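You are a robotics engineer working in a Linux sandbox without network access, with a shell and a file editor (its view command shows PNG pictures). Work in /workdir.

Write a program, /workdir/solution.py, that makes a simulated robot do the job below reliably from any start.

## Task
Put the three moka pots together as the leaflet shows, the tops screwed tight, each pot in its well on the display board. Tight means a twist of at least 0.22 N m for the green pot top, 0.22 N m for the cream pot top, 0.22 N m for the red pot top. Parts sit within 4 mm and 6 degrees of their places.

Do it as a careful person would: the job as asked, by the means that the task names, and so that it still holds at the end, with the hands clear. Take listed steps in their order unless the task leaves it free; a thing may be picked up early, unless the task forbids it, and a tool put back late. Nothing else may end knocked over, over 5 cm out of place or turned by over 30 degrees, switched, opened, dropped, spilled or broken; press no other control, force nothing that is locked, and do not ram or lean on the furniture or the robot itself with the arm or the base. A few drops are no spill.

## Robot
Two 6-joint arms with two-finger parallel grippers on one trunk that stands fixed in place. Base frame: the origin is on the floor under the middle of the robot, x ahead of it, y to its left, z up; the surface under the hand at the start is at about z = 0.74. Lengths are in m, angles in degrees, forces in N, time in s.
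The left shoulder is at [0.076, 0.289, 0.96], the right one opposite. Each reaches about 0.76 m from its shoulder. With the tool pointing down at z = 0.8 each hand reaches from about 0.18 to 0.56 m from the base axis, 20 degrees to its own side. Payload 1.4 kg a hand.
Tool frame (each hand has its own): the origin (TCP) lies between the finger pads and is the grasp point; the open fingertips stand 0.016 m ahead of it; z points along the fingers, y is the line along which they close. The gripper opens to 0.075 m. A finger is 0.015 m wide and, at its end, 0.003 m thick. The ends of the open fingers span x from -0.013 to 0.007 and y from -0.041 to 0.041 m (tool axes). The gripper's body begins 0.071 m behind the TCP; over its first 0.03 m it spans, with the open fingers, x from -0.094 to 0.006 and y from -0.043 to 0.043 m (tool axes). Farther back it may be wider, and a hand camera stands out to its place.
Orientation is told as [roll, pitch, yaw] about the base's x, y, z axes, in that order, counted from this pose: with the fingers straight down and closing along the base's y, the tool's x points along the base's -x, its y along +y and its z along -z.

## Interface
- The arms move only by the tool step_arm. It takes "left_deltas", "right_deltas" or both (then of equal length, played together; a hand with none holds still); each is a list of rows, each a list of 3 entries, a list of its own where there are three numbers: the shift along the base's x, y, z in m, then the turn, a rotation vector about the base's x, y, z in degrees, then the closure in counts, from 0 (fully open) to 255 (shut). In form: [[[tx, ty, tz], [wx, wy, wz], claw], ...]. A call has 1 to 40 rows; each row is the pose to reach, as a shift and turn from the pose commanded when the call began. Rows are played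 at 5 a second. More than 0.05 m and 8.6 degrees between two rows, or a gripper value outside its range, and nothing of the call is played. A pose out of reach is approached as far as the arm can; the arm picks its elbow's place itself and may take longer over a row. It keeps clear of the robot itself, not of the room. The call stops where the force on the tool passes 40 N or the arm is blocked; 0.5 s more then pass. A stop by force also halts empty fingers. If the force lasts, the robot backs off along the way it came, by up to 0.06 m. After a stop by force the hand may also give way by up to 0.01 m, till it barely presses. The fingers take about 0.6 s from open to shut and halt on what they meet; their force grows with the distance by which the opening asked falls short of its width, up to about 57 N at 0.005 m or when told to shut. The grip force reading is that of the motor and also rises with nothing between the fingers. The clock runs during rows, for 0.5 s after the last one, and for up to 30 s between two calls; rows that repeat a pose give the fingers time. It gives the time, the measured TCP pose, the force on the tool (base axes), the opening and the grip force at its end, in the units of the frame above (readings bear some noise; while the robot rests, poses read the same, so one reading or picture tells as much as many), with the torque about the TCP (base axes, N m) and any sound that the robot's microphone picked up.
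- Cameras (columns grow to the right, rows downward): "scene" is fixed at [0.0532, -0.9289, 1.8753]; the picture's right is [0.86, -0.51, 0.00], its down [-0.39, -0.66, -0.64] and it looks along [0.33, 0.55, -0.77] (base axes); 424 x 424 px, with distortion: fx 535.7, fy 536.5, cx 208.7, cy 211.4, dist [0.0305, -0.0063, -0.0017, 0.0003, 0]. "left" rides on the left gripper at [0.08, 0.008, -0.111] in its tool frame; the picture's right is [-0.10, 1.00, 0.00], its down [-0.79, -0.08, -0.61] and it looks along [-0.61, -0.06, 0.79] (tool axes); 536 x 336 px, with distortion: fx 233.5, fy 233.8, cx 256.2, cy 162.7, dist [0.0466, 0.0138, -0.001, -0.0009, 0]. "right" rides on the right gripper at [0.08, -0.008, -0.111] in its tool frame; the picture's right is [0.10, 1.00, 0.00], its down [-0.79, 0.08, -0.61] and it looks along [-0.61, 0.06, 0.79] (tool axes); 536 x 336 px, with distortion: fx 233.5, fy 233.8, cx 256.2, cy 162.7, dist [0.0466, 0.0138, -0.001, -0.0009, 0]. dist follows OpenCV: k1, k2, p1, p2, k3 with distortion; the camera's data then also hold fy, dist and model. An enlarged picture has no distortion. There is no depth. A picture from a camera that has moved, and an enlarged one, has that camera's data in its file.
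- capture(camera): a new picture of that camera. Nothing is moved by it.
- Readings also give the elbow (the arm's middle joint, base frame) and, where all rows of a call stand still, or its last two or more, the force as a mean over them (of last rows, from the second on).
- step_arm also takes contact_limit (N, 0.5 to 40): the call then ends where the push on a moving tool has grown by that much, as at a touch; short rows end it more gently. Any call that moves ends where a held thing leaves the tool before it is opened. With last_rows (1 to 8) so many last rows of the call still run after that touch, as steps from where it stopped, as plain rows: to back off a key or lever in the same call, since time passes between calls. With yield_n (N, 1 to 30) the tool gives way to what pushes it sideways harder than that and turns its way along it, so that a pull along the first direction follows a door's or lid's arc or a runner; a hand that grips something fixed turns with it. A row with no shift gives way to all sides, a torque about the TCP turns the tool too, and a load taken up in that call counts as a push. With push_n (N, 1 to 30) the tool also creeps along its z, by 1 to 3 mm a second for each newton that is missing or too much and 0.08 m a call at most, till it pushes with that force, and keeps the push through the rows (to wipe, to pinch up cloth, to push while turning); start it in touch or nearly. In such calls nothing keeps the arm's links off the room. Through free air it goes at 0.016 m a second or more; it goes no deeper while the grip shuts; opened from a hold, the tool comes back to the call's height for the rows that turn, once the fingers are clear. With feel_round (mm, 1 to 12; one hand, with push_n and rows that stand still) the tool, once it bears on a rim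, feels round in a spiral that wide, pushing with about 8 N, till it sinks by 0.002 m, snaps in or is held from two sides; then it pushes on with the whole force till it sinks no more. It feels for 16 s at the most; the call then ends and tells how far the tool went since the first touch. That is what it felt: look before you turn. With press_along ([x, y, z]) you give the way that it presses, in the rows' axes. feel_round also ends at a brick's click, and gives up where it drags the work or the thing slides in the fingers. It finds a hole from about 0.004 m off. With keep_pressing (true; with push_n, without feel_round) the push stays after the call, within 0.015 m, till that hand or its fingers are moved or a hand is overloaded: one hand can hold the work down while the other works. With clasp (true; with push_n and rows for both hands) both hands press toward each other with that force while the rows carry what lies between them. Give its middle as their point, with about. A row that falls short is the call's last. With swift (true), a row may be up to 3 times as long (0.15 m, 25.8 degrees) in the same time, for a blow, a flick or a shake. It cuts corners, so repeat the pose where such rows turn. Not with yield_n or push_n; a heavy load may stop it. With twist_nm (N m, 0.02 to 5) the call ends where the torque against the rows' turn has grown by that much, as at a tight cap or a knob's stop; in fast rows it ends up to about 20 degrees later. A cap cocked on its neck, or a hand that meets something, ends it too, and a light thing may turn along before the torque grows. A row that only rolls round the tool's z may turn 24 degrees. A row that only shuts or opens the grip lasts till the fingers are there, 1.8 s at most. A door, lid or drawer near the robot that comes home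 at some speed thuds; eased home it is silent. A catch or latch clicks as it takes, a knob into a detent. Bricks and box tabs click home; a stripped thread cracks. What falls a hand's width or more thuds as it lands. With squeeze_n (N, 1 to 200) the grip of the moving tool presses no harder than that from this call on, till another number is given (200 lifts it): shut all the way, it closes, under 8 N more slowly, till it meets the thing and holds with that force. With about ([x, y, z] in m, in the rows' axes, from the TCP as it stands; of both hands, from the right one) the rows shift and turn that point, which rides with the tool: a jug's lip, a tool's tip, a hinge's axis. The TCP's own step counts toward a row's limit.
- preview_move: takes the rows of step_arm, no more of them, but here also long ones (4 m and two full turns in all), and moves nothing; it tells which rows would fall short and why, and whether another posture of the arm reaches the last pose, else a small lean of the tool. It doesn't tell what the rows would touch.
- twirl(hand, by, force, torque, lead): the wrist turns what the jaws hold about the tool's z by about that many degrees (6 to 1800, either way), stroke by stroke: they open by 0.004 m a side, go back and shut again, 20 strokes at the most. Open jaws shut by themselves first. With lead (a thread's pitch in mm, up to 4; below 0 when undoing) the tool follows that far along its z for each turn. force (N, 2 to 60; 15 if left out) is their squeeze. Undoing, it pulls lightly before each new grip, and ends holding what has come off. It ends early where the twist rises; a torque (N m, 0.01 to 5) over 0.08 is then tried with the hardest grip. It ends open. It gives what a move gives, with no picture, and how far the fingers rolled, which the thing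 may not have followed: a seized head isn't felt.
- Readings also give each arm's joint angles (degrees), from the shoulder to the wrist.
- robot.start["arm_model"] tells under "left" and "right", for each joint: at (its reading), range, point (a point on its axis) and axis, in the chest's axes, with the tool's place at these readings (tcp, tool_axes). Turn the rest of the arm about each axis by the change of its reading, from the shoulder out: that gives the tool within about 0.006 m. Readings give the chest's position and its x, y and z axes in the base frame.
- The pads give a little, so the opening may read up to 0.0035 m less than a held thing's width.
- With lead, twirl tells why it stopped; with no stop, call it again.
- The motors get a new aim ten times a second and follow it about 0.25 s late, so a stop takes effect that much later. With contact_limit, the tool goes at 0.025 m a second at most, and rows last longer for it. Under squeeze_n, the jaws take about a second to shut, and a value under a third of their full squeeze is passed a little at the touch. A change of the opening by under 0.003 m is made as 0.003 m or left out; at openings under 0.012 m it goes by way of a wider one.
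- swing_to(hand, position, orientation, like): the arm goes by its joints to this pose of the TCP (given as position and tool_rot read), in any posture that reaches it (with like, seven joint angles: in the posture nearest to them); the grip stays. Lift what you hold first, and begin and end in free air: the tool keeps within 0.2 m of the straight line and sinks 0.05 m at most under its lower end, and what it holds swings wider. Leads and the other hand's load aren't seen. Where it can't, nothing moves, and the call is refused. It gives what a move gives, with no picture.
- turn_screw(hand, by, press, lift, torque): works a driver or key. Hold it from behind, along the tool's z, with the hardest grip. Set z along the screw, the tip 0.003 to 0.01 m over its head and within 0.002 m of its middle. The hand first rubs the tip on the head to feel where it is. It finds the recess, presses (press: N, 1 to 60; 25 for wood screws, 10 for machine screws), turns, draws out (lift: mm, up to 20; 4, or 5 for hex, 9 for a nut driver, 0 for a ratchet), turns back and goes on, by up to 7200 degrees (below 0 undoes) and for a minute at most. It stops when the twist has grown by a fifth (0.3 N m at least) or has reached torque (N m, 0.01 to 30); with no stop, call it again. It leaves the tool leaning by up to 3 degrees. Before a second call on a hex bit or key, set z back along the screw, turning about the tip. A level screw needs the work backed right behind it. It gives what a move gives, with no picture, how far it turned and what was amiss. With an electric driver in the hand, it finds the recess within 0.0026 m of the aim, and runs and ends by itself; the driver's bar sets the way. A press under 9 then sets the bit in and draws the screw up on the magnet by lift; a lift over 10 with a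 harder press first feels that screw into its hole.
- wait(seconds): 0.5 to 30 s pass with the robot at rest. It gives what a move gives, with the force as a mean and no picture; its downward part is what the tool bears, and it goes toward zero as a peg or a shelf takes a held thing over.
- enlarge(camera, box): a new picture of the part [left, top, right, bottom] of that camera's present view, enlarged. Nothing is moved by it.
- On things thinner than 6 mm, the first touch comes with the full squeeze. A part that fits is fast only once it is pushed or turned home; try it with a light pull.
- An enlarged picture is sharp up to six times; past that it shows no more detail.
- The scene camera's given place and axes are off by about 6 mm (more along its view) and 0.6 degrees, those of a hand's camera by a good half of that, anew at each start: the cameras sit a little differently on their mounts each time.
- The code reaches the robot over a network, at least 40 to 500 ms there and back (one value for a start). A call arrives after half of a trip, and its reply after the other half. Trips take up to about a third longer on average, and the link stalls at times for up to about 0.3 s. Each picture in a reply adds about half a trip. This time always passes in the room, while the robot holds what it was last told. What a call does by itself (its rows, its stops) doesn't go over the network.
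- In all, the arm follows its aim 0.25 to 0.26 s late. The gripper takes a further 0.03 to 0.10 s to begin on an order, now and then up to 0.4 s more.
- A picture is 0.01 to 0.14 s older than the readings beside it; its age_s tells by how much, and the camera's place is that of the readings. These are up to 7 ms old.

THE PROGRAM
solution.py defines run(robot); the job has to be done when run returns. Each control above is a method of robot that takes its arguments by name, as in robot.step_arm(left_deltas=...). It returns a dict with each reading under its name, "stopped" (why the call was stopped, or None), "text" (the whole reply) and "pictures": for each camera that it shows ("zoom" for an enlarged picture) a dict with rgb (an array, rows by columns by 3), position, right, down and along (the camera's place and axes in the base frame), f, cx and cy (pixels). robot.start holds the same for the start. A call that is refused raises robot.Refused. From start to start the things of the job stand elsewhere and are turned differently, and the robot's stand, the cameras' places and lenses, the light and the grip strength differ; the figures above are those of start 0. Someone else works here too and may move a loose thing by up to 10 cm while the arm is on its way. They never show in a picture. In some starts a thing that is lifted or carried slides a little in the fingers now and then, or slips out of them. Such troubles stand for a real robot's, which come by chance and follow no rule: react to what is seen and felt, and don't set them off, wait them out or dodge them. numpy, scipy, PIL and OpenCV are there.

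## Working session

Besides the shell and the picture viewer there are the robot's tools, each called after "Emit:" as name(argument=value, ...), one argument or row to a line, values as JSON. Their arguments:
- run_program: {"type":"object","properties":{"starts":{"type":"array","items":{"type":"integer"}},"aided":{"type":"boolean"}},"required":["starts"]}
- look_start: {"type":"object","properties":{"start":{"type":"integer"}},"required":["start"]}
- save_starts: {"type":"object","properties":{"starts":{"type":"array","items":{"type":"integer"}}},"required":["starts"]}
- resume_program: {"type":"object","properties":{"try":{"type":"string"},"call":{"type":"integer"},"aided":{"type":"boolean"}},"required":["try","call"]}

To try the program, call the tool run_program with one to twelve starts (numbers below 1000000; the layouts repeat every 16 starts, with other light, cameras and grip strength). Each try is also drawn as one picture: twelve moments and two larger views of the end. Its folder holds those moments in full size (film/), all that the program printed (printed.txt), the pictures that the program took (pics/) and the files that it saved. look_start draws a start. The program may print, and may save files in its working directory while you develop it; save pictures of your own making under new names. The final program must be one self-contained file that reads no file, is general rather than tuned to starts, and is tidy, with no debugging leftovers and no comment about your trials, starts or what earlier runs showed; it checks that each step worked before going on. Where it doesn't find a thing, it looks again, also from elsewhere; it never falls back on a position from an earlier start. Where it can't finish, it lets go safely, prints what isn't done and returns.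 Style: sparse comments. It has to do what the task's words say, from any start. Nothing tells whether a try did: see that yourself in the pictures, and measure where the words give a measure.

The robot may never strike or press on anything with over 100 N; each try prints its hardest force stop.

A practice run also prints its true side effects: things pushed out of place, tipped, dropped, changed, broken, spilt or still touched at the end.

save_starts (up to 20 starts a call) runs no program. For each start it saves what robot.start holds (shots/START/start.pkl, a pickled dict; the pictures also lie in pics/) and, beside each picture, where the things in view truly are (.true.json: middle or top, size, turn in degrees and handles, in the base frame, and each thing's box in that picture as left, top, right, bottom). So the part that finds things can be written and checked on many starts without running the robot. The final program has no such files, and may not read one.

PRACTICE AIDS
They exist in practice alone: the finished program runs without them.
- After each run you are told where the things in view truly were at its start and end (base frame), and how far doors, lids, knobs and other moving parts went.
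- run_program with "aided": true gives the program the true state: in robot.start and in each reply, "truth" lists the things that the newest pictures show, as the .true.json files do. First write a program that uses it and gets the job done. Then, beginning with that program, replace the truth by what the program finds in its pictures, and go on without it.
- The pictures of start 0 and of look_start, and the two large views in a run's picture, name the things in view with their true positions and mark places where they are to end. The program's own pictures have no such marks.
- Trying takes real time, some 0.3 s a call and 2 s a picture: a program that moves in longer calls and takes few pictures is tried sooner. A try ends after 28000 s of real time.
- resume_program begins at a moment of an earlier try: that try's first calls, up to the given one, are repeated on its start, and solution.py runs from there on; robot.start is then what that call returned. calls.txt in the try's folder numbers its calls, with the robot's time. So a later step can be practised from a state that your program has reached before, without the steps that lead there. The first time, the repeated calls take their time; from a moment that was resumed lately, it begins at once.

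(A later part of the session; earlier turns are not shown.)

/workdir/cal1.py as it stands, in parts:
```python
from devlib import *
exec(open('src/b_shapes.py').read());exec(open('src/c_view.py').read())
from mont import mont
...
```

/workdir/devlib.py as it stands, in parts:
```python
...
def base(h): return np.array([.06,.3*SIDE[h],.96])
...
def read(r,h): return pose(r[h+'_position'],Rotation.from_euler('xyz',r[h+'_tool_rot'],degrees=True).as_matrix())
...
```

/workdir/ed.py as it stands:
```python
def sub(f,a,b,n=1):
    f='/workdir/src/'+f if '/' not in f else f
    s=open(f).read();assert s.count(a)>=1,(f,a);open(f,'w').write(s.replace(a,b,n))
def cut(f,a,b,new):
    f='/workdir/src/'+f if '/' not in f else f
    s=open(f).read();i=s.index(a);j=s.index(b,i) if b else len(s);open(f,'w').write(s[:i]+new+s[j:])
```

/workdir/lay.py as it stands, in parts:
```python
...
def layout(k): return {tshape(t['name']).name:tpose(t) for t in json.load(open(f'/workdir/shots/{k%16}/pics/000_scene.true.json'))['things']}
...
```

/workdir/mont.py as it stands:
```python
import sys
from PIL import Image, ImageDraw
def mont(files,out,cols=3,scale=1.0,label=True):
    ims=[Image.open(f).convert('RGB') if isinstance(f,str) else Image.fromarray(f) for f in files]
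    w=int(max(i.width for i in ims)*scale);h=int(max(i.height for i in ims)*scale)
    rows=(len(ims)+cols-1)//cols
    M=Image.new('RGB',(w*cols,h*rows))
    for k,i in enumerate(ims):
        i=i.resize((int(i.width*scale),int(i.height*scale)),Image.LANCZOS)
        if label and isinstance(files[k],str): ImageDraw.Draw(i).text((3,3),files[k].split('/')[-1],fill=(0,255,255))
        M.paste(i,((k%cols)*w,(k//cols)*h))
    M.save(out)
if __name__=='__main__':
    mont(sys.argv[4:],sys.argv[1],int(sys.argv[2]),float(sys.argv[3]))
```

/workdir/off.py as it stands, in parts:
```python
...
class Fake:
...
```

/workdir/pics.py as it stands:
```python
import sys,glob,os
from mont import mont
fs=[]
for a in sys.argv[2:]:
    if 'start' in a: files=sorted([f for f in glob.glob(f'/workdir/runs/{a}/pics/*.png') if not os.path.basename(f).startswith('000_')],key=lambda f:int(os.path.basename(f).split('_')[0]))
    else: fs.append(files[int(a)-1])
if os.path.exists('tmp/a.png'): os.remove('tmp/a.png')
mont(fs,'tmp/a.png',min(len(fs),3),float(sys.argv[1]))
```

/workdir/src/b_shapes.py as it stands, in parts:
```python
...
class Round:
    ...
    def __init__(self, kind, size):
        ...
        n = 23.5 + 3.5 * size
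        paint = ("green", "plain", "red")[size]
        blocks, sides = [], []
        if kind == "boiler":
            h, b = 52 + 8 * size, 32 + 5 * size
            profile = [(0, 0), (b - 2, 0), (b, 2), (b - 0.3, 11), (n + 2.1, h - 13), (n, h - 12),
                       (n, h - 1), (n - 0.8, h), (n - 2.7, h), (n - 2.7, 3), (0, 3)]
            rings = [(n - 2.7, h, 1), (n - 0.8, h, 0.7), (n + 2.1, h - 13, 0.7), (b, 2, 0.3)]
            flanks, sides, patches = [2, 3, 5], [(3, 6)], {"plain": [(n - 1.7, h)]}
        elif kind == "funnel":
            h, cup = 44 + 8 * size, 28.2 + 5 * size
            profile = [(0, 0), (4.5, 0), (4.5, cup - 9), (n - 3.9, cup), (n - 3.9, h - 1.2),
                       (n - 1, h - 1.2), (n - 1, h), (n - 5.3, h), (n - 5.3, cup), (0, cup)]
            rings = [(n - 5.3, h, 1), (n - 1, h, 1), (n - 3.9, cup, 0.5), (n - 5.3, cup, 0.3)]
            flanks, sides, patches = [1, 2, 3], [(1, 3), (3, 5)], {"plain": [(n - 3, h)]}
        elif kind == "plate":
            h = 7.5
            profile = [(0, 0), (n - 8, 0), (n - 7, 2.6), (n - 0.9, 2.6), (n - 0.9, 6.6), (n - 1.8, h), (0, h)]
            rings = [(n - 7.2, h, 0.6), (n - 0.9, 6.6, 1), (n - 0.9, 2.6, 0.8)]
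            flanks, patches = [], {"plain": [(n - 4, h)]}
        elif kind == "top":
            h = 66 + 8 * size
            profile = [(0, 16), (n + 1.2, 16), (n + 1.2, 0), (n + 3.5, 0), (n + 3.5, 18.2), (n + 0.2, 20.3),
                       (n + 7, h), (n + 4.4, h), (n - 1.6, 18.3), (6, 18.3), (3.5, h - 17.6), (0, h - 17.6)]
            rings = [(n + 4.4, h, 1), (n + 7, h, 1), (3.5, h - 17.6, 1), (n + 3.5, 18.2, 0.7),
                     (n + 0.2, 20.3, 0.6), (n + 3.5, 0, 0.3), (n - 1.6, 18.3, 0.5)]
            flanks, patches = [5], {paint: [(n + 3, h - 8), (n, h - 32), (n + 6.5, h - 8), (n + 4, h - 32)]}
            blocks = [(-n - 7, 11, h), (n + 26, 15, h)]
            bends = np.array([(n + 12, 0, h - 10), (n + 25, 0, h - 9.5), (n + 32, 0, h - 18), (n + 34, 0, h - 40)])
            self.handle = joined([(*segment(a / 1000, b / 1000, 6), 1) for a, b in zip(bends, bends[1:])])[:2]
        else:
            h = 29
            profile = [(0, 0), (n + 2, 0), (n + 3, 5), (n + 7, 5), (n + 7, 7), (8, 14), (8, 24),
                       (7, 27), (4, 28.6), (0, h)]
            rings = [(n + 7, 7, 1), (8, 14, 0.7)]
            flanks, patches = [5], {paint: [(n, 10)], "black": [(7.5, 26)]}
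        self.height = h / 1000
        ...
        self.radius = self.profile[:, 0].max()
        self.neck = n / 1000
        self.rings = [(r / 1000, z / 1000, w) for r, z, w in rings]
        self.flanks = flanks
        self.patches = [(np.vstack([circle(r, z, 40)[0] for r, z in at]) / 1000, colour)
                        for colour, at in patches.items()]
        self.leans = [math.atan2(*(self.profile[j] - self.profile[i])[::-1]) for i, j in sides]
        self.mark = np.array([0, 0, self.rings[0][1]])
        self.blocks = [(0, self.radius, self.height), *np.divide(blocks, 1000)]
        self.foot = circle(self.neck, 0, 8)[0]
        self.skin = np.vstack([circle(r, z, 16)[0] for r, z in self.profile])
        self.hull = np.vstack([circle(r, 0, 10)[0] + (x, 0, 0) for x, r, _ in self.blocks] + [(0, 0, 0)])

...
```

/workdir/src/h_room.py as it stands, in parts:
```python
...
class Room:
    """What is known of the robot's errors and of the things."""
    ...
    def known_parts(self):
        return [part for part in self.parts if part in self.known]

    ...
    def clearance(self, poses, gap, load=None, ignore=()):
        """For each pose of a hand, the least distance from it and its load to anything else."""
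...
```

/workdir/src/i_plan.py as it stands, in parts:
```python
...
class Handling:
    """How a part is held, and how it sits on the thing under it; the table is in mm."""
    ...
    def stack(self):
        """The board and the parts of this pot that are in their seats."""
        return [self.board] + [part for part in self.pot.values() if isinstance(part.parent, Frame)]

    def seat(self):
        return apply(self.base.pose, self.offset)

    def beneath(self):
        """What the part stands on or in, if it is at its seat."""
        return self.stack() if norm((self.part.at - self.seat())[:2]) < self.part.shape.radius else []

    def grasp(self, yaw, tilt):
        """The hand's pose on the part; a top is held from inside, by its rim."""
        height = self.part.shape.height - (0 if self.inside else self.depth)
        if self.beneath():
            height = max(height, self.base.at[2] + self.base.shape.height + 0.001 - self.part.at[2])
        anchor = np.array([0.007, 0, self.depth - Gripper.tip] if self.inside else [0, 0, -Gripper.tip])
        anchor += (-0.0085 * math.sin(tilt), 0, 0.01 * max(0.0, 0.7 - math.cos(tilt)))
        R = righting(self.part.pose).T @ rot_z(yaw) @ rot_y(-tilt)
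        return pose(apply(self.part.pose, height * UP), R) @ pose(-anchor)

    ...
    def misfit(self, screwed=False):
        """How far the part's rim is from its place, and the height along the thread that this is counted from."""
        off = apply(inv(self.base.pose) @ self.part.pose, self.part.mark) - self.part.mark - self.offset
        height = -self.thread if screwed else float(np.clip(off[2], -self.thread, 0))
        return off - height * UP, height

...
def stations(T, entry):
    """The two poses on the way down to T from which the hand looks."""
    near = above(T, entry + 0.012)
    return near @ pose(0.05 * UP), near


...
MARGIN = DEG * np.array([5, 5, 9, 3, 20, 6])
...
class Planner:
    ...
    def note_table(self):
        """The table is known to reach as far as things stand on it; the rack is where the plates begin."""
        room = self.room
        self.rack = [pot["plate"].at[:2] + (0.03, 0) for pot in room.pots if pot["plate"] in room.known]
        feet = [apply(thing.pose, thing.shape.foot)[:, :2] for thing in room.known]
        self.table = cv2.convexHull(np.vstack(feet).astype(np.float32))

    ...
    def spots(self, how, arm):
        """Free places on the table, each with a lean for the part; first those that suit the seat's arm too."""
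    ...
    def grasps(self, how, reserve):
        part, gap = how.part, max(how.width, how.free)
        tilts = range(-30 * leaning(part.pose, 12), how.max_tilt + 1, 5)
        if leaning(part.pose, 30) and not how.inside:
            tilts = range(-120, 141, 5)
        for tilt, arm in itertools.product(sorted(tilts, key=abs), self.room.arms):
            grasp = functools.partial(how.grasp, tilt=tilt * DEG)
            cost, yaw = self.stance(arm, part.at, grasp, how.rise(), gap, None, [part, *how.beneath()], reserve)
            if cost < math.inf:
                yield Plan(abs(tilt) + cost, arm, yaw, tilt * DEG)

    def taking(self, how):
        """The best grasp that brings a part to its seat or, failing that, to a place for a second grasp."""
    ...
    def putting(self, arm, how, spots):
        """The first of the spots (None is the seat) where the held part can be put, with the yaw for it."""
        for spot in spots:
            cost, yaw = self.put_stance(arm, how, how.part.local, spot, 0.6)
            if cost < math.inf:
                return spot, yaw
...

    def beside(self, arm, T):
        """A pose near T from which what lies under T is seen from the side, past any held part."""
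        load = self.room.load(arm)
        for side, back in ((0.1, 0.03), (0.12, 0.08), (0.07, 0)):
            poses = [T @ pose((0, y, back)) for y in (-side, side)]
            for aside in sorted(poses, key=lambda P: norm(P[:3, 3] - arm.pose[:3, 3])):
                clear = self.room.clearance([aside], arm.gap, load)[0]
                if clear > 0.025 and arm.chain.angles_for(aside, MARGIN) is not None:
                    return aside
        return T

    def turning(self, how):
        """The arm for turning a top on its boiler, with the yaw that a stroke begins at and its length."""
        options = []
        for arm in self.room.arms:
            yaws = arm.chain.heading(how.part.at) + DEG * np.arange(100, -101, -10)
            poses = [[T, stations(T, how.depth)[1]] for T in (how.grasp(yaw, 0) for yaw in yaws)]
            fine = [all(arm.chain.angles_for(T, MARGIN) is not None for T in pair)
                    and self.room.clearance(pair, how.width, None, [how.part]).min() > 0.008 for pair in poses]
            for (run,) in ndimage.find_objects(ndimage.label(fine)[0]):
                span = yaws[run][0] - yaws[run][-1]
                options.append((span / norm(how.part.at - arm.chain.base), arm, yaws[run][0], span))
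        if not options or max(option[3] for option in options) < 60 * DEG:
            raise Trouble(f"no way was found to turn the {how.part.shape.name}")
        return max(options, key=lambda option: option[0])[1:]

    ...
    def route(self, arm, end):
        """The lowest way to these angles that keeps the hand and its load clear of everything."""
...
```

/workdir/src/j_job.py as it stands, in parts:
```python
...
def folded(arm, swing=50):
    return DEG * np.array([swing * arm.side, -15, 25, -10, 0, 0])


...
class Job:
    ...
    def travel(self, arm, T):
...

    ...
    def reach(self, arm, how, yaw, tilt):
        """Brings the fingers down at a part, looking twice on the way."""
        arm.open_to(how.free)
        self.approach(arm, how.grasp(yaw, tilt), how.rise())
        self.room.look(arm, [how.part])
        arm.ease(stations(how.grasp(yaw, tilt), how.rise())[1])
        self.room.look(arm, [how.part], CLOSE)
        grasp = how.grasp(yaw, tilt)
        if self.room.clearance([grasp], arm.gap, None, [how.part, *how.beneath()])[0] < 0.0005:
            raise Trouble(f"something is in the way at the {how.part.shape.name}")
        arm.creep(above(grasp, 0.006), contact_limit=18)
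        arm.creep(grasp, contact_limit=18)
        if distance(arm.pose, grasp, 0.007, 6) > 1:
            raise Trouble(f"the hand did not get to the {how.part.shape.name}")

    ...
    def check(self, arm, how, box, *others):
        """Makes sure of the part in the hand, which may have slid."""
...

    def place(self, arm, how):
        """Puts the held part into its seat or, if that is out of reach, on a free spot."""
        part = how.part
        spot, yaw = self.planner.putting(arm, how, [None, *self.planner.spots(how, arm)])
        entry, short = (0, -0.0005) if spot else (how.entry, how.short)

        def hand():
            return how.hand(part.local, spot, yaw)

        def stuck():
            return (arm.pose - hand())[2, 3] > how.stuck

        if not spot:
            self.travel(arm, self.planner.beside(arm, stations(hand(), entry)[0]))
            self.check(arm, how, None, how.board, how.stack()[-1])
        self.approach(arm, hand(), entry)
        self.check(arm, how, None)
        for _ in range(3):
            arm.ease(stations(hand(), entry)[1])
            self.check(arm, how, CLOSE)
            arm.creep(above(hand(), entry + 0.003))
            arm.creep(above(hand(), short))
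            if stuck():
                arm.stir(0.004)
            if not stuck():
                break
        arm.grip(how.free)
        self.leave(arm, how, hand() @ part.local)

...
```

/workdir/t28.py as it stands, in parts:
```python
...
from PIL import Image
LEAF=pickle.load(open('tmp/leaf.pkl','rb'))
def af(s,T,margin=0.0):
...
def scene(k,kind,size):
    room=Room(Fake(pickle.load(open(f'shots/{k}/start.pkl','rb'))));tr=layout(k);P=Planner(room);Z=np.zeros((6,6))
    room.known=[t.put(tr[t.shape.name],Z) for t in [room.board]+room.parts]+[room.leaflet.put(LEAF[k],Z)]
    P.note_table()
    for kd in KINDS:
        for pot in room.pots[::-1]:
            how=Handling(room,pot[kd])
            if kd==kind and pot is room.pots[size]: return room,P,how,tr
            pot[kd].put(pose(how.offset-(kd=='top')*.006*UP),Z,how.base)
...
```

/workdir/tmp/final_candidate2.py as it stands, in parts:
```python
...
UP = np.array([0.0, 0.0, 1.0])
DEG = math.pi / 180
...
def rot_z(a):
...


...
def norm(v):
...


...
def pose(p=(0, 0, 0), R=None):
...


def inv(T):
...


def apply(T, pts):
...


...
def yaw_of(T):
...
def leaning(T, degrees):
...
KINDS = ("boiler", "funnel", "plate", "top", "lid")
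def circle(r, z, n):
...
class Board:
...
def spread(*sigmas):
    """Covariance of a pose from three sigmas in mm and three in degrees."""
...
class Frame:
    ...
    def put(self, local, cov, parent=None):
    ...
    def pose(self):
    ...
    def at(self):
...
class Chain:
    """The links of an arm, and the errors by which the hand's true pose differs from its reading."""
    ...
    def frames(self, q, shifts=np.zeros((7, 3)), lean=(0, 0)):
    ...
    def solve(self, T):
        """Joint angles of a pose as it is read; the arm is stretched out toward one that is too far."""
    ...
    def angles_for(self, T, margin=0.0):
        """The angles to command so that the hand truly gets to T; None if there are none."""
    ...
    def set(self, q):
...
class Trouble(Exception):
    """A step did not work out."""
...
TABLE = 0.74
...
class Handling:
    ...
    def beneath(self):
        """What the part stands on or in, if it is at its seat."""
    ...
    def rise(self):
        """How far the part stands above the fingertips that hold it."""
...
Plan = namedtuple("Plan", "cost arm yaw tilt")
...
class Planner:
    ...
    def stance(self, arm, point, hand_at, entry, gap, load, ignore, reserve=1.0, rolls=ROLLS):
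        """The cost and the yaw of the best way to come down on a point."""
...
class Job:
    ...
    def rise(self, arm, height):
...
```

View /workdir/tmp/a.png

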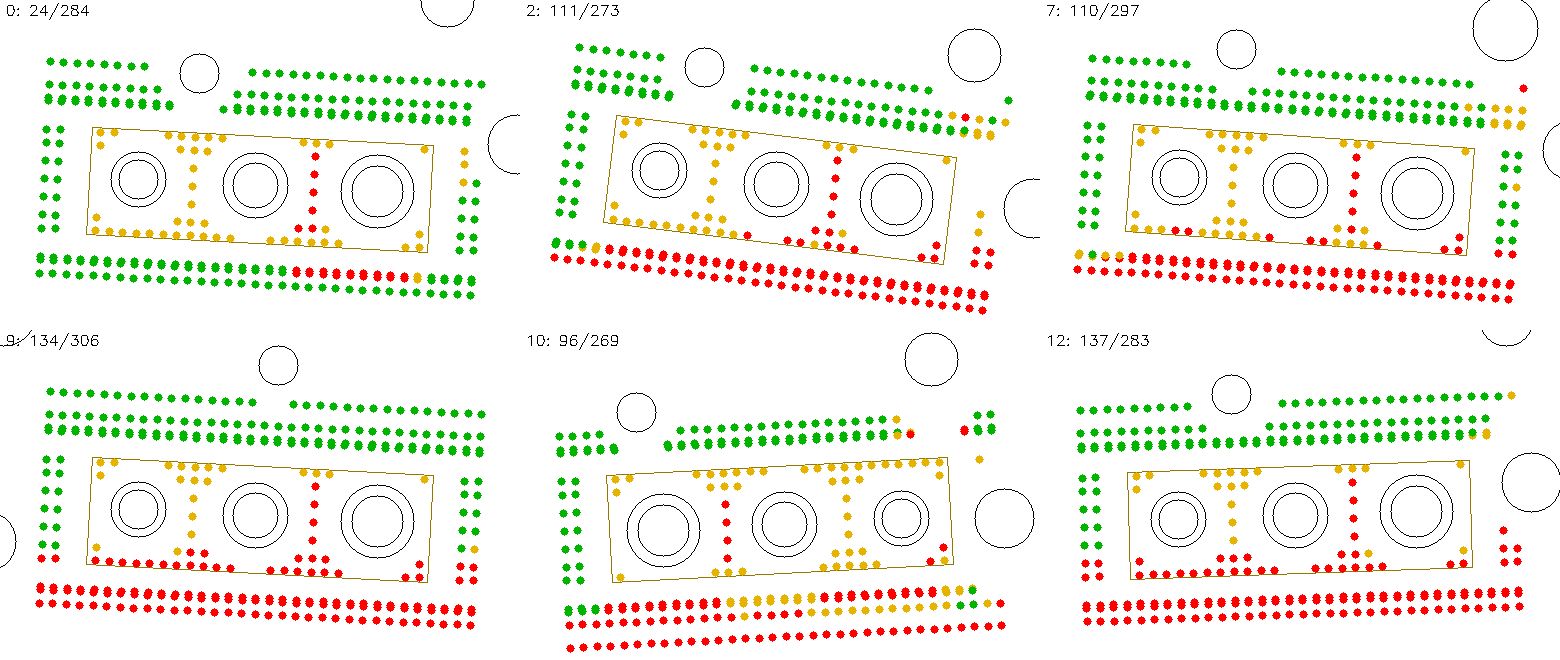

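```bash
cd /workdir && for f in runs/0[2-3]*/log.txt; do if grep -q "left the tool\|slipped" $f && ! grep -q "EVENT DROP" $f; then echo "== $f"; grep -B4 -A8 -m1 "TROUBLE.*\(left the tool\|slipped\)" $f | grep "hold \|TROUBLE\|FIND\|retrieve\|put " | cut -c1-120; fi; done; echo; ls runs/0[2-3]*/printed.txt | wc -l; grep -l "left the tool\|slipped" runs/0[2-3]*/printed.txt | tr '\n' ' '
```

```text
== runs/020_start39/log.txt
#315 p114 t449  put None yaw 56
#316 p114 t470 TROUBLE in mount the small plate slipped
#318 p114 t472 FIND small plate
#327 p118 t484 retrieve False small plate [ 165.7  421.   740. ] tilt 0.0 | err [-216.3  -74.     0. ] tilt 0 yaw 70
== runs/022_start43/log.txt
#137 p49 t220   hold -1.2 r lag [ 0.2 -0.5  0.9] 0.1 F [ 2.7  1.7  2.1] Tz 0.00 gap 57.8
#138 p49 t221 TROUBLE in play stopped in row 3 (right hand): the held thing left the tool; the commanded pose is now the
#140 p49 t224 FIND large funnel
#148 p53 t231 retrieve True large funnel [ 362.5 -173.6  761.6] tilt 0.7 | err [ 8.5  6.4  0.6] tilt 0 yaw -105
== runs/023_start53/log.txt
#67 p30 t129   hold -0.4 l lag [ 0.   0.5  0.7] 0.2 F [-1.2 -0.3  3. ] Tz -0.03 gap 53.6
#68 p30 t131  put None yaw -56
#70 p30 t134 TROUBLE in play stopped in row 4 (left hand): the held thing left the tool; the commanded pose is now the m
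#72 p30 t137 FIND medium boiler
#80 p34 t144 retrieve True medium boiler [ 364.7  123.3  738.8] tilt 0.3 yaw -0 | err [  0.7 -13.7  -1.2] tilt 0 yaw -95
== runs/032_start130/log.txt
#126 p49 t225   hold -0.5 l lag [-0.7  0.4  1.6] -0.0 F [ 0.9  0.   1.9] Tz 0.00 gap 46.5
#127 p49 t227  put None yaw -42
#130 p50 t232 TROUBLE in play stopped in row 3 (left hand): the held thing left the tool; the commanded pose is now the 
#132 p50 t235 FIND [ 294.2   91.3  740. ]
#149 p58 t257 retrieve True small boiler [ 296.6   89.5  751.8] tilt 0.4 yaw -0
== runs/033_start132/log.txt
#50 p28 t98   hold -0.3 l lag [-0.2 -0.9  0.6] 0.1 F [ 0.  -0.2  1.1] Tz 0.03 gap 60.7
#51 p28 t100 TROUBLE in play stopped in row 3 (left hand): the held thing left the tool; the commanded pose is now the m
#53 p28 t103 FIND [ 431.1  198.7  740. ]
#70 p36 t123 retrieve True large boiler [ 424.5  200.2  738.8] tilt 0.1 yaw 0
== runs/036_start145/log.txt
#221 p74 t326   hold -1.1 r lag [-0.9  0.2  0.4] 0.2 F [-0.3 -0.5  1.5] Tz -0.01 gap 51.1
#222 p74 t327  put None yaw 43
#223 p74 t330 TROUBLE in play stopped in row 8 (right hand): the held thing left the tool; the commanded pose is now the
#225 p74 t332 FIND [414.5 -94.  740. ]
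#242 p82 t350 retrieve True medium plate [402.8 -91.4 740.7] tilt 0.9
== runs/036_start149/log.txt
#233 p77 t317   hold -1.2 r lag [-0.4 -1.2  0.7] -0.1 F [ 0.7  0.3  0. ] Tz -0.03 gap 44.0
#234 p77 t318  put None yaw 49
#235 p77 t321 TROUBLE in play stopped in row 5 (right hand): the held thing left the tool; the commanded pose is now the
#237 p77 t323 FIND [443.  -38.7 740. ]
#254 p85 t340 retrieve True small plate [419.6 -13.4 742.9] tilt 1.0
== runs/039_start149/log.txt
#123 p51 t192   hold -1.1 l lag [-0.3 -0.3  0.2] 0.1 F [-1.2  0.6  0.4] Tz 0.00 gap 45.9
#124 p51 t193  put None yaw -45
#125 p51 t195 TROUBLE in play stopped in row 4 (left hand): the held thing left the tool; the commanded pose is now the 
#127 p51 t198 FIND [ 409.9   91.9  740. ]
#144 p59 t214 retrieve True small boiler [ 399.2   80.5  752.9] tilt 26.7 yaw 14
== runs/039_start152/log.txt
#576 p134 t980   hold -1.1 r lag [ 0.4  0.2 -0.4] 0.0 F [ 0.1 -0.2 -0.7] Tz -0.03 gap 14.9
#577 p134 t981  put None yaw 61
#578 p134 t986 TROUBLE in play stopped in row 17 (right hand): the held thing left the tool; the commanded pose is now t
#580 p134 t988 FIND [ 390.7   13.1  740. ]
#597 p142 t1008 retrieve True green lid [ 421.9   10.   753.4] tilt 14.9
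== runs/039_start154/log.txt
#265 p85 t366   hold -1.2 r lag [ 0.  -1.   1.4] -0.0 F [ 0.1  0.9  1.5] Tz -0.02 gap 44.0
#267 p86 t367  put None yaw 6
#268 p86 t371 TROUBLE in play stopped in row 10 (right hand): the held thing left the tool; the commanded pose is now th
#269 p86 t371 TROUBLE in play stopped in row 1 (right hand): the held thing left the tool; the commanded pose is now the
#270 p86 t372 FIND [ 322.  -171.2  740. ]
#291 p94 t391 retrieve True small plate [ 276.8 -206.2  757.4] tilt 1.9

101
runs/020_start39/printed.txt runs/022_start43/printed.txt runs/023_start53/printed.txt runs/025_start67/printed.txt runs/026_start70/printed.txt runs/028_start100/printed.txt runs/028_start101/printed.txt runs/029_start103/printed.txt runs/030_start118/printed.txt runs/032_start130/printed.txt runs/033_start132/printed.txt runs/034_start139/printed.txt runs/036_start145/printed.txt runs/036_start149/printed.txt runs/039_start149/printed.txt runs/039_start152/printed.txt runs/039_start154/printed.txt 
```

```bash
cd /workdir && python - <<'E'
import glob,re
for f in sorted(glob.glob('runs/0[23]*/log.txt')):
    if f<'runs/024': continue
    L=open(f).read().split('\n');n=0;name=''
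    for i,l in enumerate(L):
        if ' put ' in l or 'TURN' in l or 'PICK' in l or 'END' in l:
            if n: print(f[5:18],name,n,res[:100])
            n=0;res=''
        if 'PICK' in l: name=' '.join(l.split()[4:6])
        if 'STIR' in l: n+=1
        if n and not res and ('eated' in l or 'SEATED' in l or 'TROUBLE' in l): res=' '.join(l.split()[3:12])
E
```

```text
026_start72/l green top 1 seated green top [-0.2 -0.2 0.7] 0.4 base small
026_start74/l small boiler 3 NOT SEATED small boiler [-1.4 1.7 3.6] 8.2 base
026_start74/l small boiler 3 TROUBLE in look the small boiler is not where
033_start133/ green top 1 seated green top [ 0.3 0.3 0. ] 0.1
033_start134/ large boiler 1 seated large boiler [ 1.3 -0.3 0.1] 0.1 base
033_start137/ cream top 2 seated cream top [ 0.6 -0.5 0.5] 0.2 base
036_start148/ large boiler 1 seated large boiler [ 0.3 0.4 0.6] 1.1 base
039_start150/ red top 1 seated red top [ 0.3 -0.9 0. ] 0.3
039_start151/ green top 1 seated green top [ 0.1 -0.1 0.5] 0.3 base
039_start154/ cream top 3 NOT SEATED cream top [-12.5 -1.7 7.4] 11.8 base
039_start154/ cream top 3 TROUBLE in look the cream top is not where
```

```bash
cd /workdir && awk '/#477 p134/{f=1} f' runs/039_start154/log.txt | cut -c1-150 | head -24; python pics.py 1 039_start154 133 134 135 136 137 138 >/dev/null
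```

```text
#477 p134 t700   see 0.64 1.00 cream top [ 329.3 -141.7  816.8] tilt 12.1 yaw -128 
#477 p134 t700  NOT SEATED cream top [-12.5  -1.7   7.4] 11.8 base medium boiler [ 327.6 -140.3  751.8] tilt 0.3 yaw -37
#477 p134 t700 PICK cream top right tilt 0 yaw -10 cost 8
#479 p135 t705   see 0.63 0.99 cream top [ 328.9 -142.3  817.8] tilt 12.2 yaw -128 
#482 p136 t708   see 0.78 0.89 cream top [ 329.1 -142.3  817.9] tilt 12.2 yaw -128 
#483 p136 t710   creep miss [-0.3  0.6 -0.8] r lag [-1.1 -0.1  1.5] -0.1 F [-0.5 -0.8  2. ] Tz 0.04 gap 28.7
#484 p136 t711   creep miss [ 0.4  0.4  0.4] r lag [-0.8  0.2  2. ] -0.2 F [-0.3 -0.3  2.7] Tz 0.04 gap 28.7
#485 p136 t717   hold 2.0 r lag [-1.6  0.3  1.2] 0.0 F [ 2.1  1.1  4.5] Tz 0.03 gap 46.1
#486 p136 t718  put None yaw 31
#487 p136 t720   GAP 46.1 -> 45.4
#488 p137 t720   see 0.56 0.64 cream top [ 381.  -226.3  910.5] tilt 0.5 yaw -87 slid [-0.1  0.4 -0.5  0.2 -0.2]
#488 p137 t720   see 0.63 1.00 medium plate [ 340.6 -148.5  814.6] tilt 1.7 
#490 p138 t721   see 0.58 0.64 cream top [ 328.8 -138.3  877.6] tilt 0.1 yaw -87 slid [ 0.   0.5 -0.8  0.3 -0.2]
#493 p139 t724   see 0.67 0.53 cream top [ 328.  -139.7  832. ] tilt 0.2 yaw -87 slid [ 0.   0.4 -0.7  0.2 -0.1]
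#494 p139 t725   creep miss [-1.  -1.1 -0.1] r lag [-0.4 -1.1  1.7] 0.0 F [-0.3  0.4 -0.3] Tz -0.01 gap 45.6
#495 p139 t727   creep miss [-3.5 -2.4  9.2] r lag [-3.9 -3.5 10.9] 0.1 F [-1.   1.6 25.5] Tz 0.14 gap 45.6
#496 p139 t732   STIR r lag [-5.2 -4.3 10.7] -0.2 F [-0.4  2.2 26.4] Tz 0.04 gap 45.6
#499 p140 t734   see 0.68 0.53 cream top [ 330.7 -140.9  831.5] tilt 2.3 yaw -87 slid [ 0.5  0.3 -0.9 -0.4 -1.8]
#500 p140 t736   creep miss [-0.2  0.1 -0.8] r lag [ 0.1 -0.9  0.8] -0.2 F [-4.6 -2.  -1.3] Tz 0.00 gap 45.6
#501 p140 t737   creep miss [-2.4 -1.3  9.2] r lag [-2.2 -2.3 10. ] -0.3 F [  1.    2.4  25. ] Tz 0.06 gap 45.6
#502 p140 t743   STIR r lag [-2.2 -3.2 10.4] -0.4 F [-0.1  1.3 25.1] Tz 0.04 gap 45.6
#505 p141 t745   see 0.66 0.53 cream top [ 330.2 -141.2  831.4] tilt 1.2 yaw -87 slid [ 0.7  0.2 -1.2 -0.8 -2.3]
#506 p141 t746   creep miss [-0.6  0.2 -0.1] r lag [ 0.3 -0.6  1.8] -0.2 F [-0.2  0.2 -0.3] Tz -0.02 gap 45.6
#507 p141 t748   creep miss [-1.7 -1.9  8.9] r lag [-1.3 -2.5 10.7] -0.3 F [  2.1   2.7  27. ] Tz 0.07 gap 45.6
```

View /workdir/tmp/a.png

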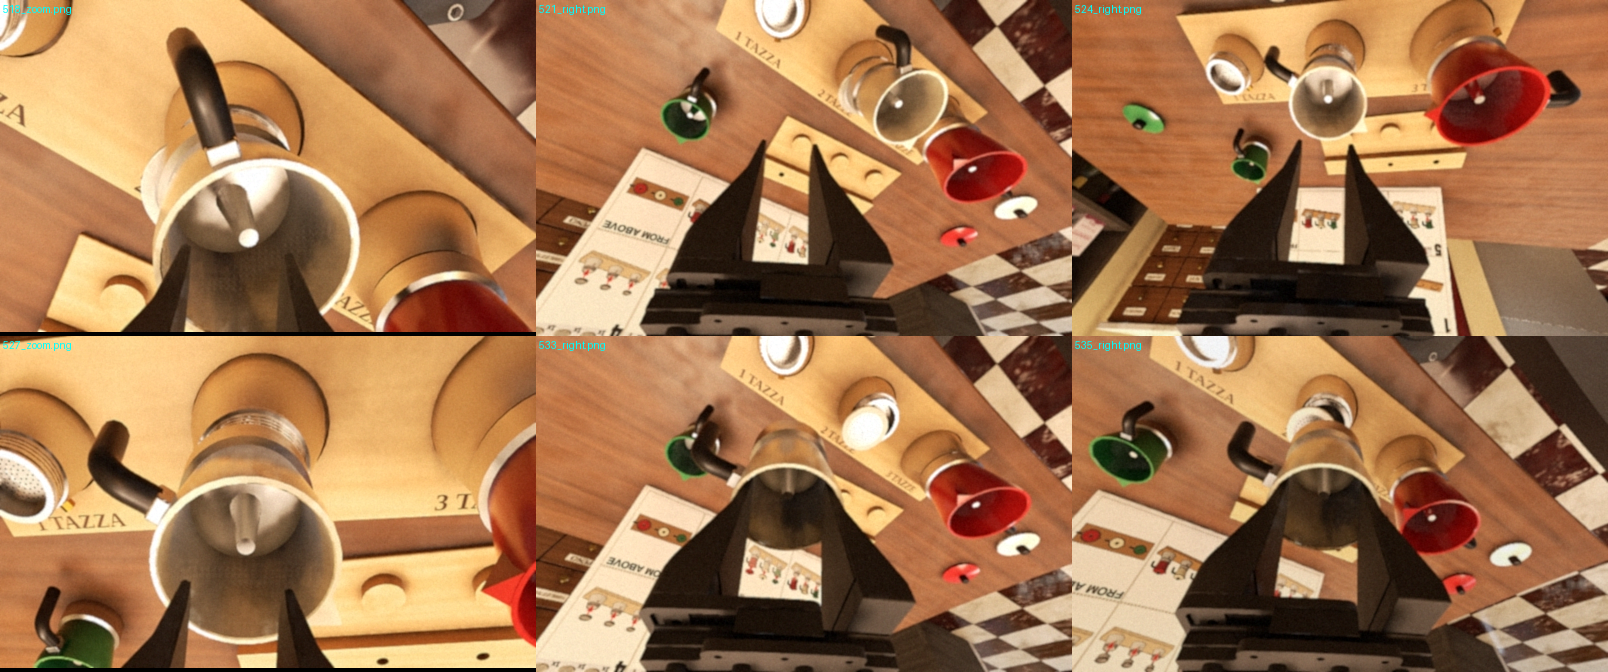

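```bash
cd /workdir && cat > tmp/e.py <<'E'
from ed import *
sub('b_shapes.py','''            flanks, sides, patches = [2, 3, 5], [(3, 6)], {"plain": [(n - 1.7, h)]}
''','''            flanks, sides, patches = [2, 3, 5], [(3, 6)], {"plain": [(n - 1.7, h)]}
            blocks = [(0, b, h / 2), (0, (b + n) / 2 + 1, h - 13), (0, n + 2.1, h)]
''')
sub('b_shapes.py','''            blocks = [(-n - 7, 11, h), (n + 26, 15, h)]
''','''            blocks = [(0, n + 7, h), (-n - 7, 11, h), (n + 26, 15, h)]
''')
sub('b_shapes.py','''[(0, self.radius, self.height), *np.divide(blocks, 1000)]''','''np.divide(blocks, 1000) if blocks else [(0, self.radius, self.height)]''')
E
PYTHONPATH=. python tmp/e.py
cat > tmp/m2.py <<'E'
import sys;sys.path.insert(0,'/workdir')
src=open('/workdir/t28.py').read()
a,b=src.split("if __name__")
exec(a)
import off
def grasps(self, how, reserve):
    part = how.part; gap=how.width+(how.free-how.width)*(1 if reserve==1 else .5)
    tilts = range(-30 * (reserve<1), how.max_tilt + 1, 5)
    on=[self.room.board]*bool(part.at[2]>TABLE+.015)
    for tilt, arm in itertools.product(sorted(tilts, key=abs), self.room.arms):
        grasp = functools.partial(how.grasp, tilt=tilt * DEG)
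        cost, yaw = self.stance(arm, part.at, grasp, how.rise(), gap, None, [part, *how.beneath(),*on], reserve)
        if cost < math.inf:
            yield Plan(abs(tilt) + cost, arm, yaw, tilt * DEG)
Planner.grasps=grasps
exec("if __name__"+b)
E
OMP_NUM_THREADS=1 python tmp/m2.py plate 1 0 2 7 9 10 12
```

```text
0 16 284 19s
2 91 273 92s
7 93 297 93s
9 126 306 110s
10 65 269 87s
12 124 283 119s
```

View /workdir/tmp/a.png

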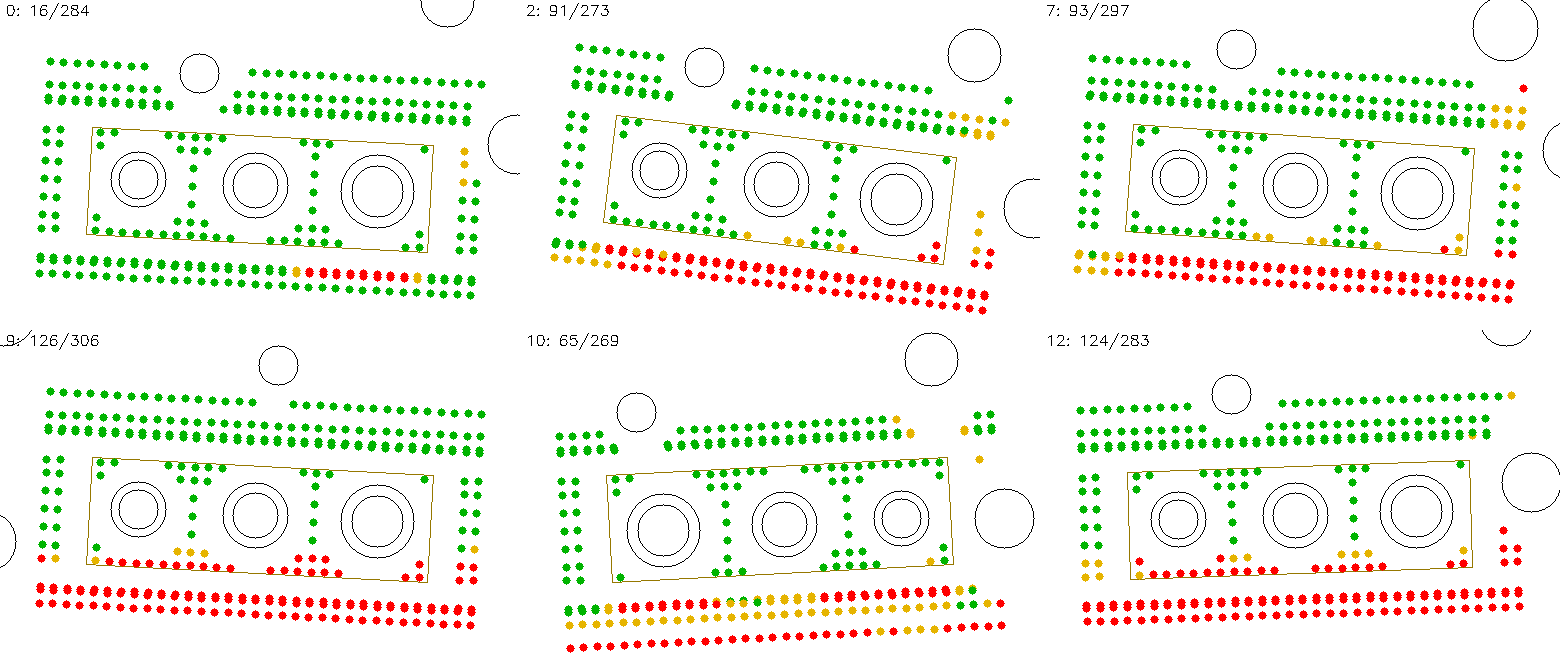

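```bash
cd /workdir && cat > tmp/e.py <<'E'
from ed import *
sub('i_plan.py','''    def beneath(self):
        """What the part stands on or in, if it is at its seat."""
        return self.stack() if norm((self.part.at - self.seat())[:2]) < self.part.shape.radius else []
''','''    def at_seat(self):
        return norm((self.part.at - self.seat())[:2]) < self.part.shape.radius

    def touched(self):
        """The part and what it stands on or in."""
        on_board = self.part.at[2] > TABLE + 0.014 and not leaning(self.part.pose, 12)
        return [self.part, *(self.stack() if self.at_seat() else [self.board] if on_board else [])]
''')
sub('i_plan.py','        if self.beneath():\n','        if self.at_seat():\n')
sub('i_plan.py','[part, *how.beneath()]','how.touched()')
sub('j_job.py','[how.part, *how.beneath()]','how.touched()')
sub('i_plan.py','''range(-30 * leaning(part.pose, 12), how.max_tilt + 1, 5)''','''range(-30 if leaning(part.pose, 12) or reserve < 1 else 0, how.max_tilt + 1, 5)''')
cut('i_plan.py','    def beside(self, arm, T):','    def turning(self, how):','''    def beside(self, arm, T):
        """A pose over a free part of the table from which what lies under T is seen, past any held part."""
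        load, others = self.room.load(arm), [part for part in self.room.known_parts() if not part.held]

        def cost(P):
            free = min([0.09] + [norm(P[:2, 3] - part.at[:2]) for part in others])
            inside = min(0.08, cv2.pointPolygonTest(self.table, P[:2, 3], True))
            return 0.1 * norm(P[:3, 3] - arm.pose[:3, 3]) + 0.01 * abs(yaw_of(P @ inv(T))) - free - inside

        for side, back in ((0.1, 0.03), (0.12, 0.08), (0.07, 0)):
            poses = [pose(T[:3, 3], rot_z(turn * DEG) @ T[:3, :3]) @ pose((0, y, back))
                     for y in (-side, side) for turn in range(-45, 46, 15)]
            for aside in sorted(poses, key=cost):
                clear = self.room.clearance([aside], arm.gap, load)[0]
                if clear > 0.025 and arm.chain.angles_for(aside, MARGIN) is not None:
                    return aside
        return T

''')
sub('j_job.py','''    def place(self, arm, how):
''','''    def check_seat(self, arm, how, over):
        """Looks from the side at the last part of the stack; one that has shifted has to be mounted anew."""
        under = how.stack()[-1]
        self.travel(arm, self.planner.beside(arm, over))
        self.check(arm, how, None, how.board, under)
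        if any(step.part is under and norm(step.misfit()[0]) > 0.006 for step in self.steps):
            under.put(under.pose, spread(2, 2, 2, 3, 3, 3))
            raise Trouble(f"the {under.shape.name} has shifted")

    def place(self, arm, how):
''')
sub('j_job.py','''            self.travel(arm, self.planner.beside(arm, stations(hand(), entry)[0]))
            self.check(arm, how, None, how.board, how.stack()[-1])
''','''            self.check_seat(arm, how, stations(hand(), entry)[0])
''')
E
PYTHONPATH=. python tmp/e.py; grep -n "beneath" src/*.py
cat > t8.py <<'E'
# offline planner test with true places; draws the loads' ways
from off import *
from lay import layout
import os
LEAF=pickle.load(open('tmp/leaf.pkl','rb'));ims=[]
def af(s,T,margin=0.0):
    q=s.solve(T);return q if (q>s.low+margin).all() and (q<s.high-margin).all() else None
Chain.angles_for=af
for k in map(int,sys.argv[1:]):
    room=Room(Fake(pickle.load(open(f'shots/{k}/start.pkl','rb'))));tr=layout(k);P=Planner(room);Z=np.zeros((6,6));t0=time.time()
    room.known=[t.put(tr[t.shape.name],Z) for t in [room.board]+room.parts]+[room.leaflet.put(LEAF[k],Z)]
    P.note_table();out=[];im=np.full((270,520,3),255,np.uint8);S=430;px=lambda p:(int(240-p[1]*S),int(330-p[0]*S));B=room.board.pose
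    cv2.polylines(im,[np.array([px(apply(B,(sx*.19,sy*.06,0))) for sx,sy in((1,1),(1,-1),(-1,-1),(-1,1))])],True,(150,120,0))
    for w,r in zip(Board.wells,Board.well_radii): cv2.circle(im,px(apply(B,w)),int(r*S),(150,120,0))
    COL={'boiler':(0,0,0),'funnel':(0,0,255),'plate':(200,0,200),'top':(255,0,0),'lid':(0,160,0)}
    for t in room.parts: cv2.circle(im,px(t.at),int(t.shape.radius*S),COL[t.shape.kind])
    def at(a,q): a.command=a.chain.frames(q)[6];a.chain.set(q)
    def go(a,T,col=None):
        try: r=P.route(a,a.chain.angles_for(T))
        except Trouble as e: return '!ROUTE'
        r=[a.chain.angles]+r
        if col: cv2.polylines(im,[np.array([px(a.chain.frames(q)[6][:3,3]) for u,v in zip(r,r[1:]) for q in np.linspace(u,v,12)])],False,col)
        at(a,r[-1]);return ''
    for kind in KINDS:
        for pot in room.pots[::-1]:
            part=pot[kind];how=Handling(room,part)
            for _ in range(3):
                try: p=P.taking(how)
                except Trouble as e: out.append('FAIL '+part.shape.name);break
                a=p.arm;at(a,folded(a));a.gap=how.free;G=how.grasp(p.yaw,p.tilt)
                s=go(a,stations(G,how.depth)[0]);part.put(inv(G)@part.pose,Z,a.chain);at(a,a.chain.solve(stations(G,how.depth)[1]));a.gap=how.width
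                sp=P.spots(how,a);spot,yaw=P.putting(a,how,[None,*sp])
                try: P.putting(a,how,sp)
                except Trouble: s+='!NOSPOT'
                H=how.hand(part.local,spot,yaw);U=stations(H,how.entry*(spot is None))[0]
                if spot is None: A=P.beside(a,U);s+=go(a,A,COL[kind])+'~%.0f'%(yaw_of(A@inv(U))/DEG)+('' if abs(abs((inv(U)@A)[2,3])-.03)<.015 else '*')
                s+=go(a,U,COL[kind])
                out.append('%s%d:%s%.0f/%.0f%s%s'%(kind[0],part.shape.size,a.name[0].upper(),p.tilt/DEG,p.cost-abs(p.tilt/DEG),'' if spot is None else '@%.2f,%.2f'%tuple(spot[0][:2]),s))
                part.put(H@part.local,Z)
                if spot is None: break
            part.put(pose(how.offset-(kind=='top')*.006*UP,rot_z(yaw_of(B)-yaw_of(how.base.pose))),Z,how.base)
            if kind=='top': a,y,s=P.turning(how);out.append('(%s%.0f)'%(a.name[0],s/DEG))
    print(k,'%.0fs'%(time.time()-t0),*out,flush=True);cv2.putText(im,str(k),(5,15),0,.5,(0,0,0));ims.append(im)
if os.path.exists('tmp/a.png'): os.remove('tmp/a.png')
mont(ims[:12],'tmp/a.png',3,1)
E
OMP_NUM_THREADS=1 python t8.py $(seq 0 15)
```

```text
0 7s b2:L55/5~15* b1:R15/1~-45* b0:L25/3~-0 f2:R20/0~45* f1:L25/3~-0 f0:R30/2~15 p2:R0/3~45 p1:R0/5~15 p0:R0/8~-0 t2:R20/3~45* (r200) t1:R0/0~-0 (r200) t0:R15/2~30 (r200) l2:L50/16~0 l1:L30/0~0 l0:R5/0~-15
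1 7s b2:L35/1~-0 b1:L10/4~15 b0:L0/0~-0 f2:R25/3~30* f1:L30/3~-15 f0:R20/3~-0 p2:R0/7~15 p1:R0/10~-0 p0:L0/14~-0 t2:R10/1~30 (r200) t1:R0/0~-0 (r200) t0:R15/0~15 (l200) l2:L35/1~-0 l1:L15/0~0 l0:R0/13~15
2 8s b2:L15/1~30 b1:L0/5~45 b0:L0/8~-0 f2:R0/21~0 f1:L15/4~0 f0:R15/0~-15 p2:R0/2~0 p1:R0/4~-0 p0:L0/0~-0 t2:R10/0~15 (r200) t1:R0/0~-0 (r200) t0:R15/0~-0 (l200) l2:L25/0~-0 l1:L0/7~45 l0:R15/2~-0
3 7s b2:L35/2~15 b1:L0/13~-45 b0:L0/14~-0 f2:R25/0~15 f1:L35/0~-15* f0:R20/0~-0 p2:R0/6~0 p1:R0/8~15 p0:R15/0~15 t2:R30/2~30* (r200) t1:R0/0~15 (r200) t0:R10/3~0 (l200) l2:L50/3~-30* l1:L20/1~0 l0:R15/0~-0
4 8s b2:L40/5~15* b1:R0/14~-45 b0:L15/2~-0 f2:R15/7~30 f1:R25/1~30* f0:R0/11~-0 p2:R0/3~30 p1:R0/4~15 p0:R0/11~-0 t2:R15/3~45* (r200) t1:R0/0~30 (r200) t0:R0/2~-0 (r200) l2:L50/8~-15* l1:L20/14~15 l0:R5/0~0
5 8s b2:L40/0~30* b1:L0/14~-45 b0:L5/0~-0 f2:L40/5~15* f1:R20/4~15 f0:R15/1~0 p2:R0/3~-0 p1:R0/3~15 p0:R0/9~-0 t2:R15/4~15 (r200) t1:R0/0~-0 (r200) t0:R5/5~-0 (l200) l2:L45/1~-15* l1:L15/14~15 l0:R5/2~-15
6 8s b2:L40/0~30* b1:L15/0~30 b0:L0/0~-0 f2:R15/2~15 f1:R30/1~30* f0:R15/2~-0 p2:R0/3~-0 p1:R0/3~15 p0:R10/0~15 t2:R5/2~15 (r200) t1:R0/0~-0 (r200) t0:R5/2~-15 (l200) l2:L40/13~-0 l1:L20/2~0 l0:R0/8~45
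7 8s b2:L25/0~15 b1:L0/2~30 b0:L0/0~-0 f2:L30/0~0 f1:L20/0~0 f0:R5/0~-15 p2:R0/2~15 p1:R0/0~0 p0:L0/9~-0 t2:R0/0~15 (r200) t1:R0/0~15 (r200) t0:R5/0~-15 (l200) l2:L30/3~0 l1:L0/9~-0 l0:R0/8~45
8 8s b2:L15/3~45* b1:L0/3~45 b0:L0/0~-0 f2:L20/3~15 f1:L0/12~15 f0:R15/0~-15 p2:R0/2~-15 p1:R0/4~0 p0:L0/0~-0 t2:R0/0~-15 (r200) t1:R0/0~15* (r200) t0:R15/2~-15* (l200) l2:L25/4~-0 l1:L0/5~45 l0:R15/7~-0
9 9s b2:L0/0~-0 b1:L0/0~-0 b0:L0/21~0 f2:R20/4~0 f1:L0/13~-0 f0:R30/0~-0 p2:R0/2~0 p1:R5/0~-15 p0:L0/0~0 t2:R0/0~0 (r200) t1:R0/9~0* (l200) t0:R30/1~-0 (l200) l2:L5/0~30 l1:L0/4~-0 l0:R30/13~-0
10 8s b2:L0/0~30 b1:L40/7~-45 b0:L40/8~-15* f2:R20/1~0 f1:L20/1~15 f0:R15/0~-45* p2:R0/3~-15 p1:R0/6~15 p0:R0/11~-45 t2:R20/4~15 (r200) t1:R0/0~30 (r200) t0:R0/1~30 (r200) l2:L5/0~30 l1:L20/11~15 l0:R0/0~30
11 8s b2:L30/0~15 b1:L5/0~15 b0:L5/0~0 f2:R25/2~15 f1:L30/2~-15 f0:R15/4~0 p2:R0/5~0 p1:R0/9~15 p0:L15/2~0 t2:R10/5~15 (r200) t1:R0/0~15 (r200) t0:R10/6~15 (l200) l2:L35/1~-0 l1:L10/8~15 l0:R15/1~0
12 9s b2:L5/0~15 b1:L0/3~30 b0:L20/9~0 f2:L10/0~15 f1:L0/4~15 f0:L15/9~0 p2:R0/2~15 p1:L0/0~-45 p0:L0/0~-0 t2:R10/3~30 (r200) t1:R0/2~-0* (l200) t0:R20/1~-0 (l200) l2:L15/0~0 l1:L0/0~15 l0:R20/8~-0
13 9s b2:L40/0~15* b1:L0/15~-0 b0:L15/3~0 f2:R15/4~30 f1:R30/3~30* f0:R0/9~-15 p2:R0/3~30 p1:R0/3~15 p0:R0/11~0 t2:R15/4~45* (r200) t1:R0/0~15 (r200) t0:R0/3~-15 (l200) l2:L45/1~-15* l1:R15/2~30 l0:R0/2~-30
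14 9s b2:L0/15~-0 b1:L5/1~30 b0:L25/1~-0 f2:L20/0~0 f1:L20/1~-0 f0:R25/1~0 p2:R0/8~15 p1:L0/9~15 p0:L0/3~-0 t2:R0/0~-15 (r200) t1:R0/10~-0 (l200) t0:R25/3~0 (l200) l2:L20/4~0 l1:L0/5~45 l0:R25/14~0
15 8s b2:L15/0~30 b1:L0/0~15 b0:L0/15~0 f2:L30/3~0 f1:L20/3~-15 f0:R25/5~0 p2:R0/11~30 p1:L0/12~-0 p0:L5/2~-0 t2:R20/2~45* (r200) t1:R0/11~-0 (l200) t0:R30/0~-15 (l200) l2:L30/0~-15 l1:L0/4~-45 l0:R30/0~0
```

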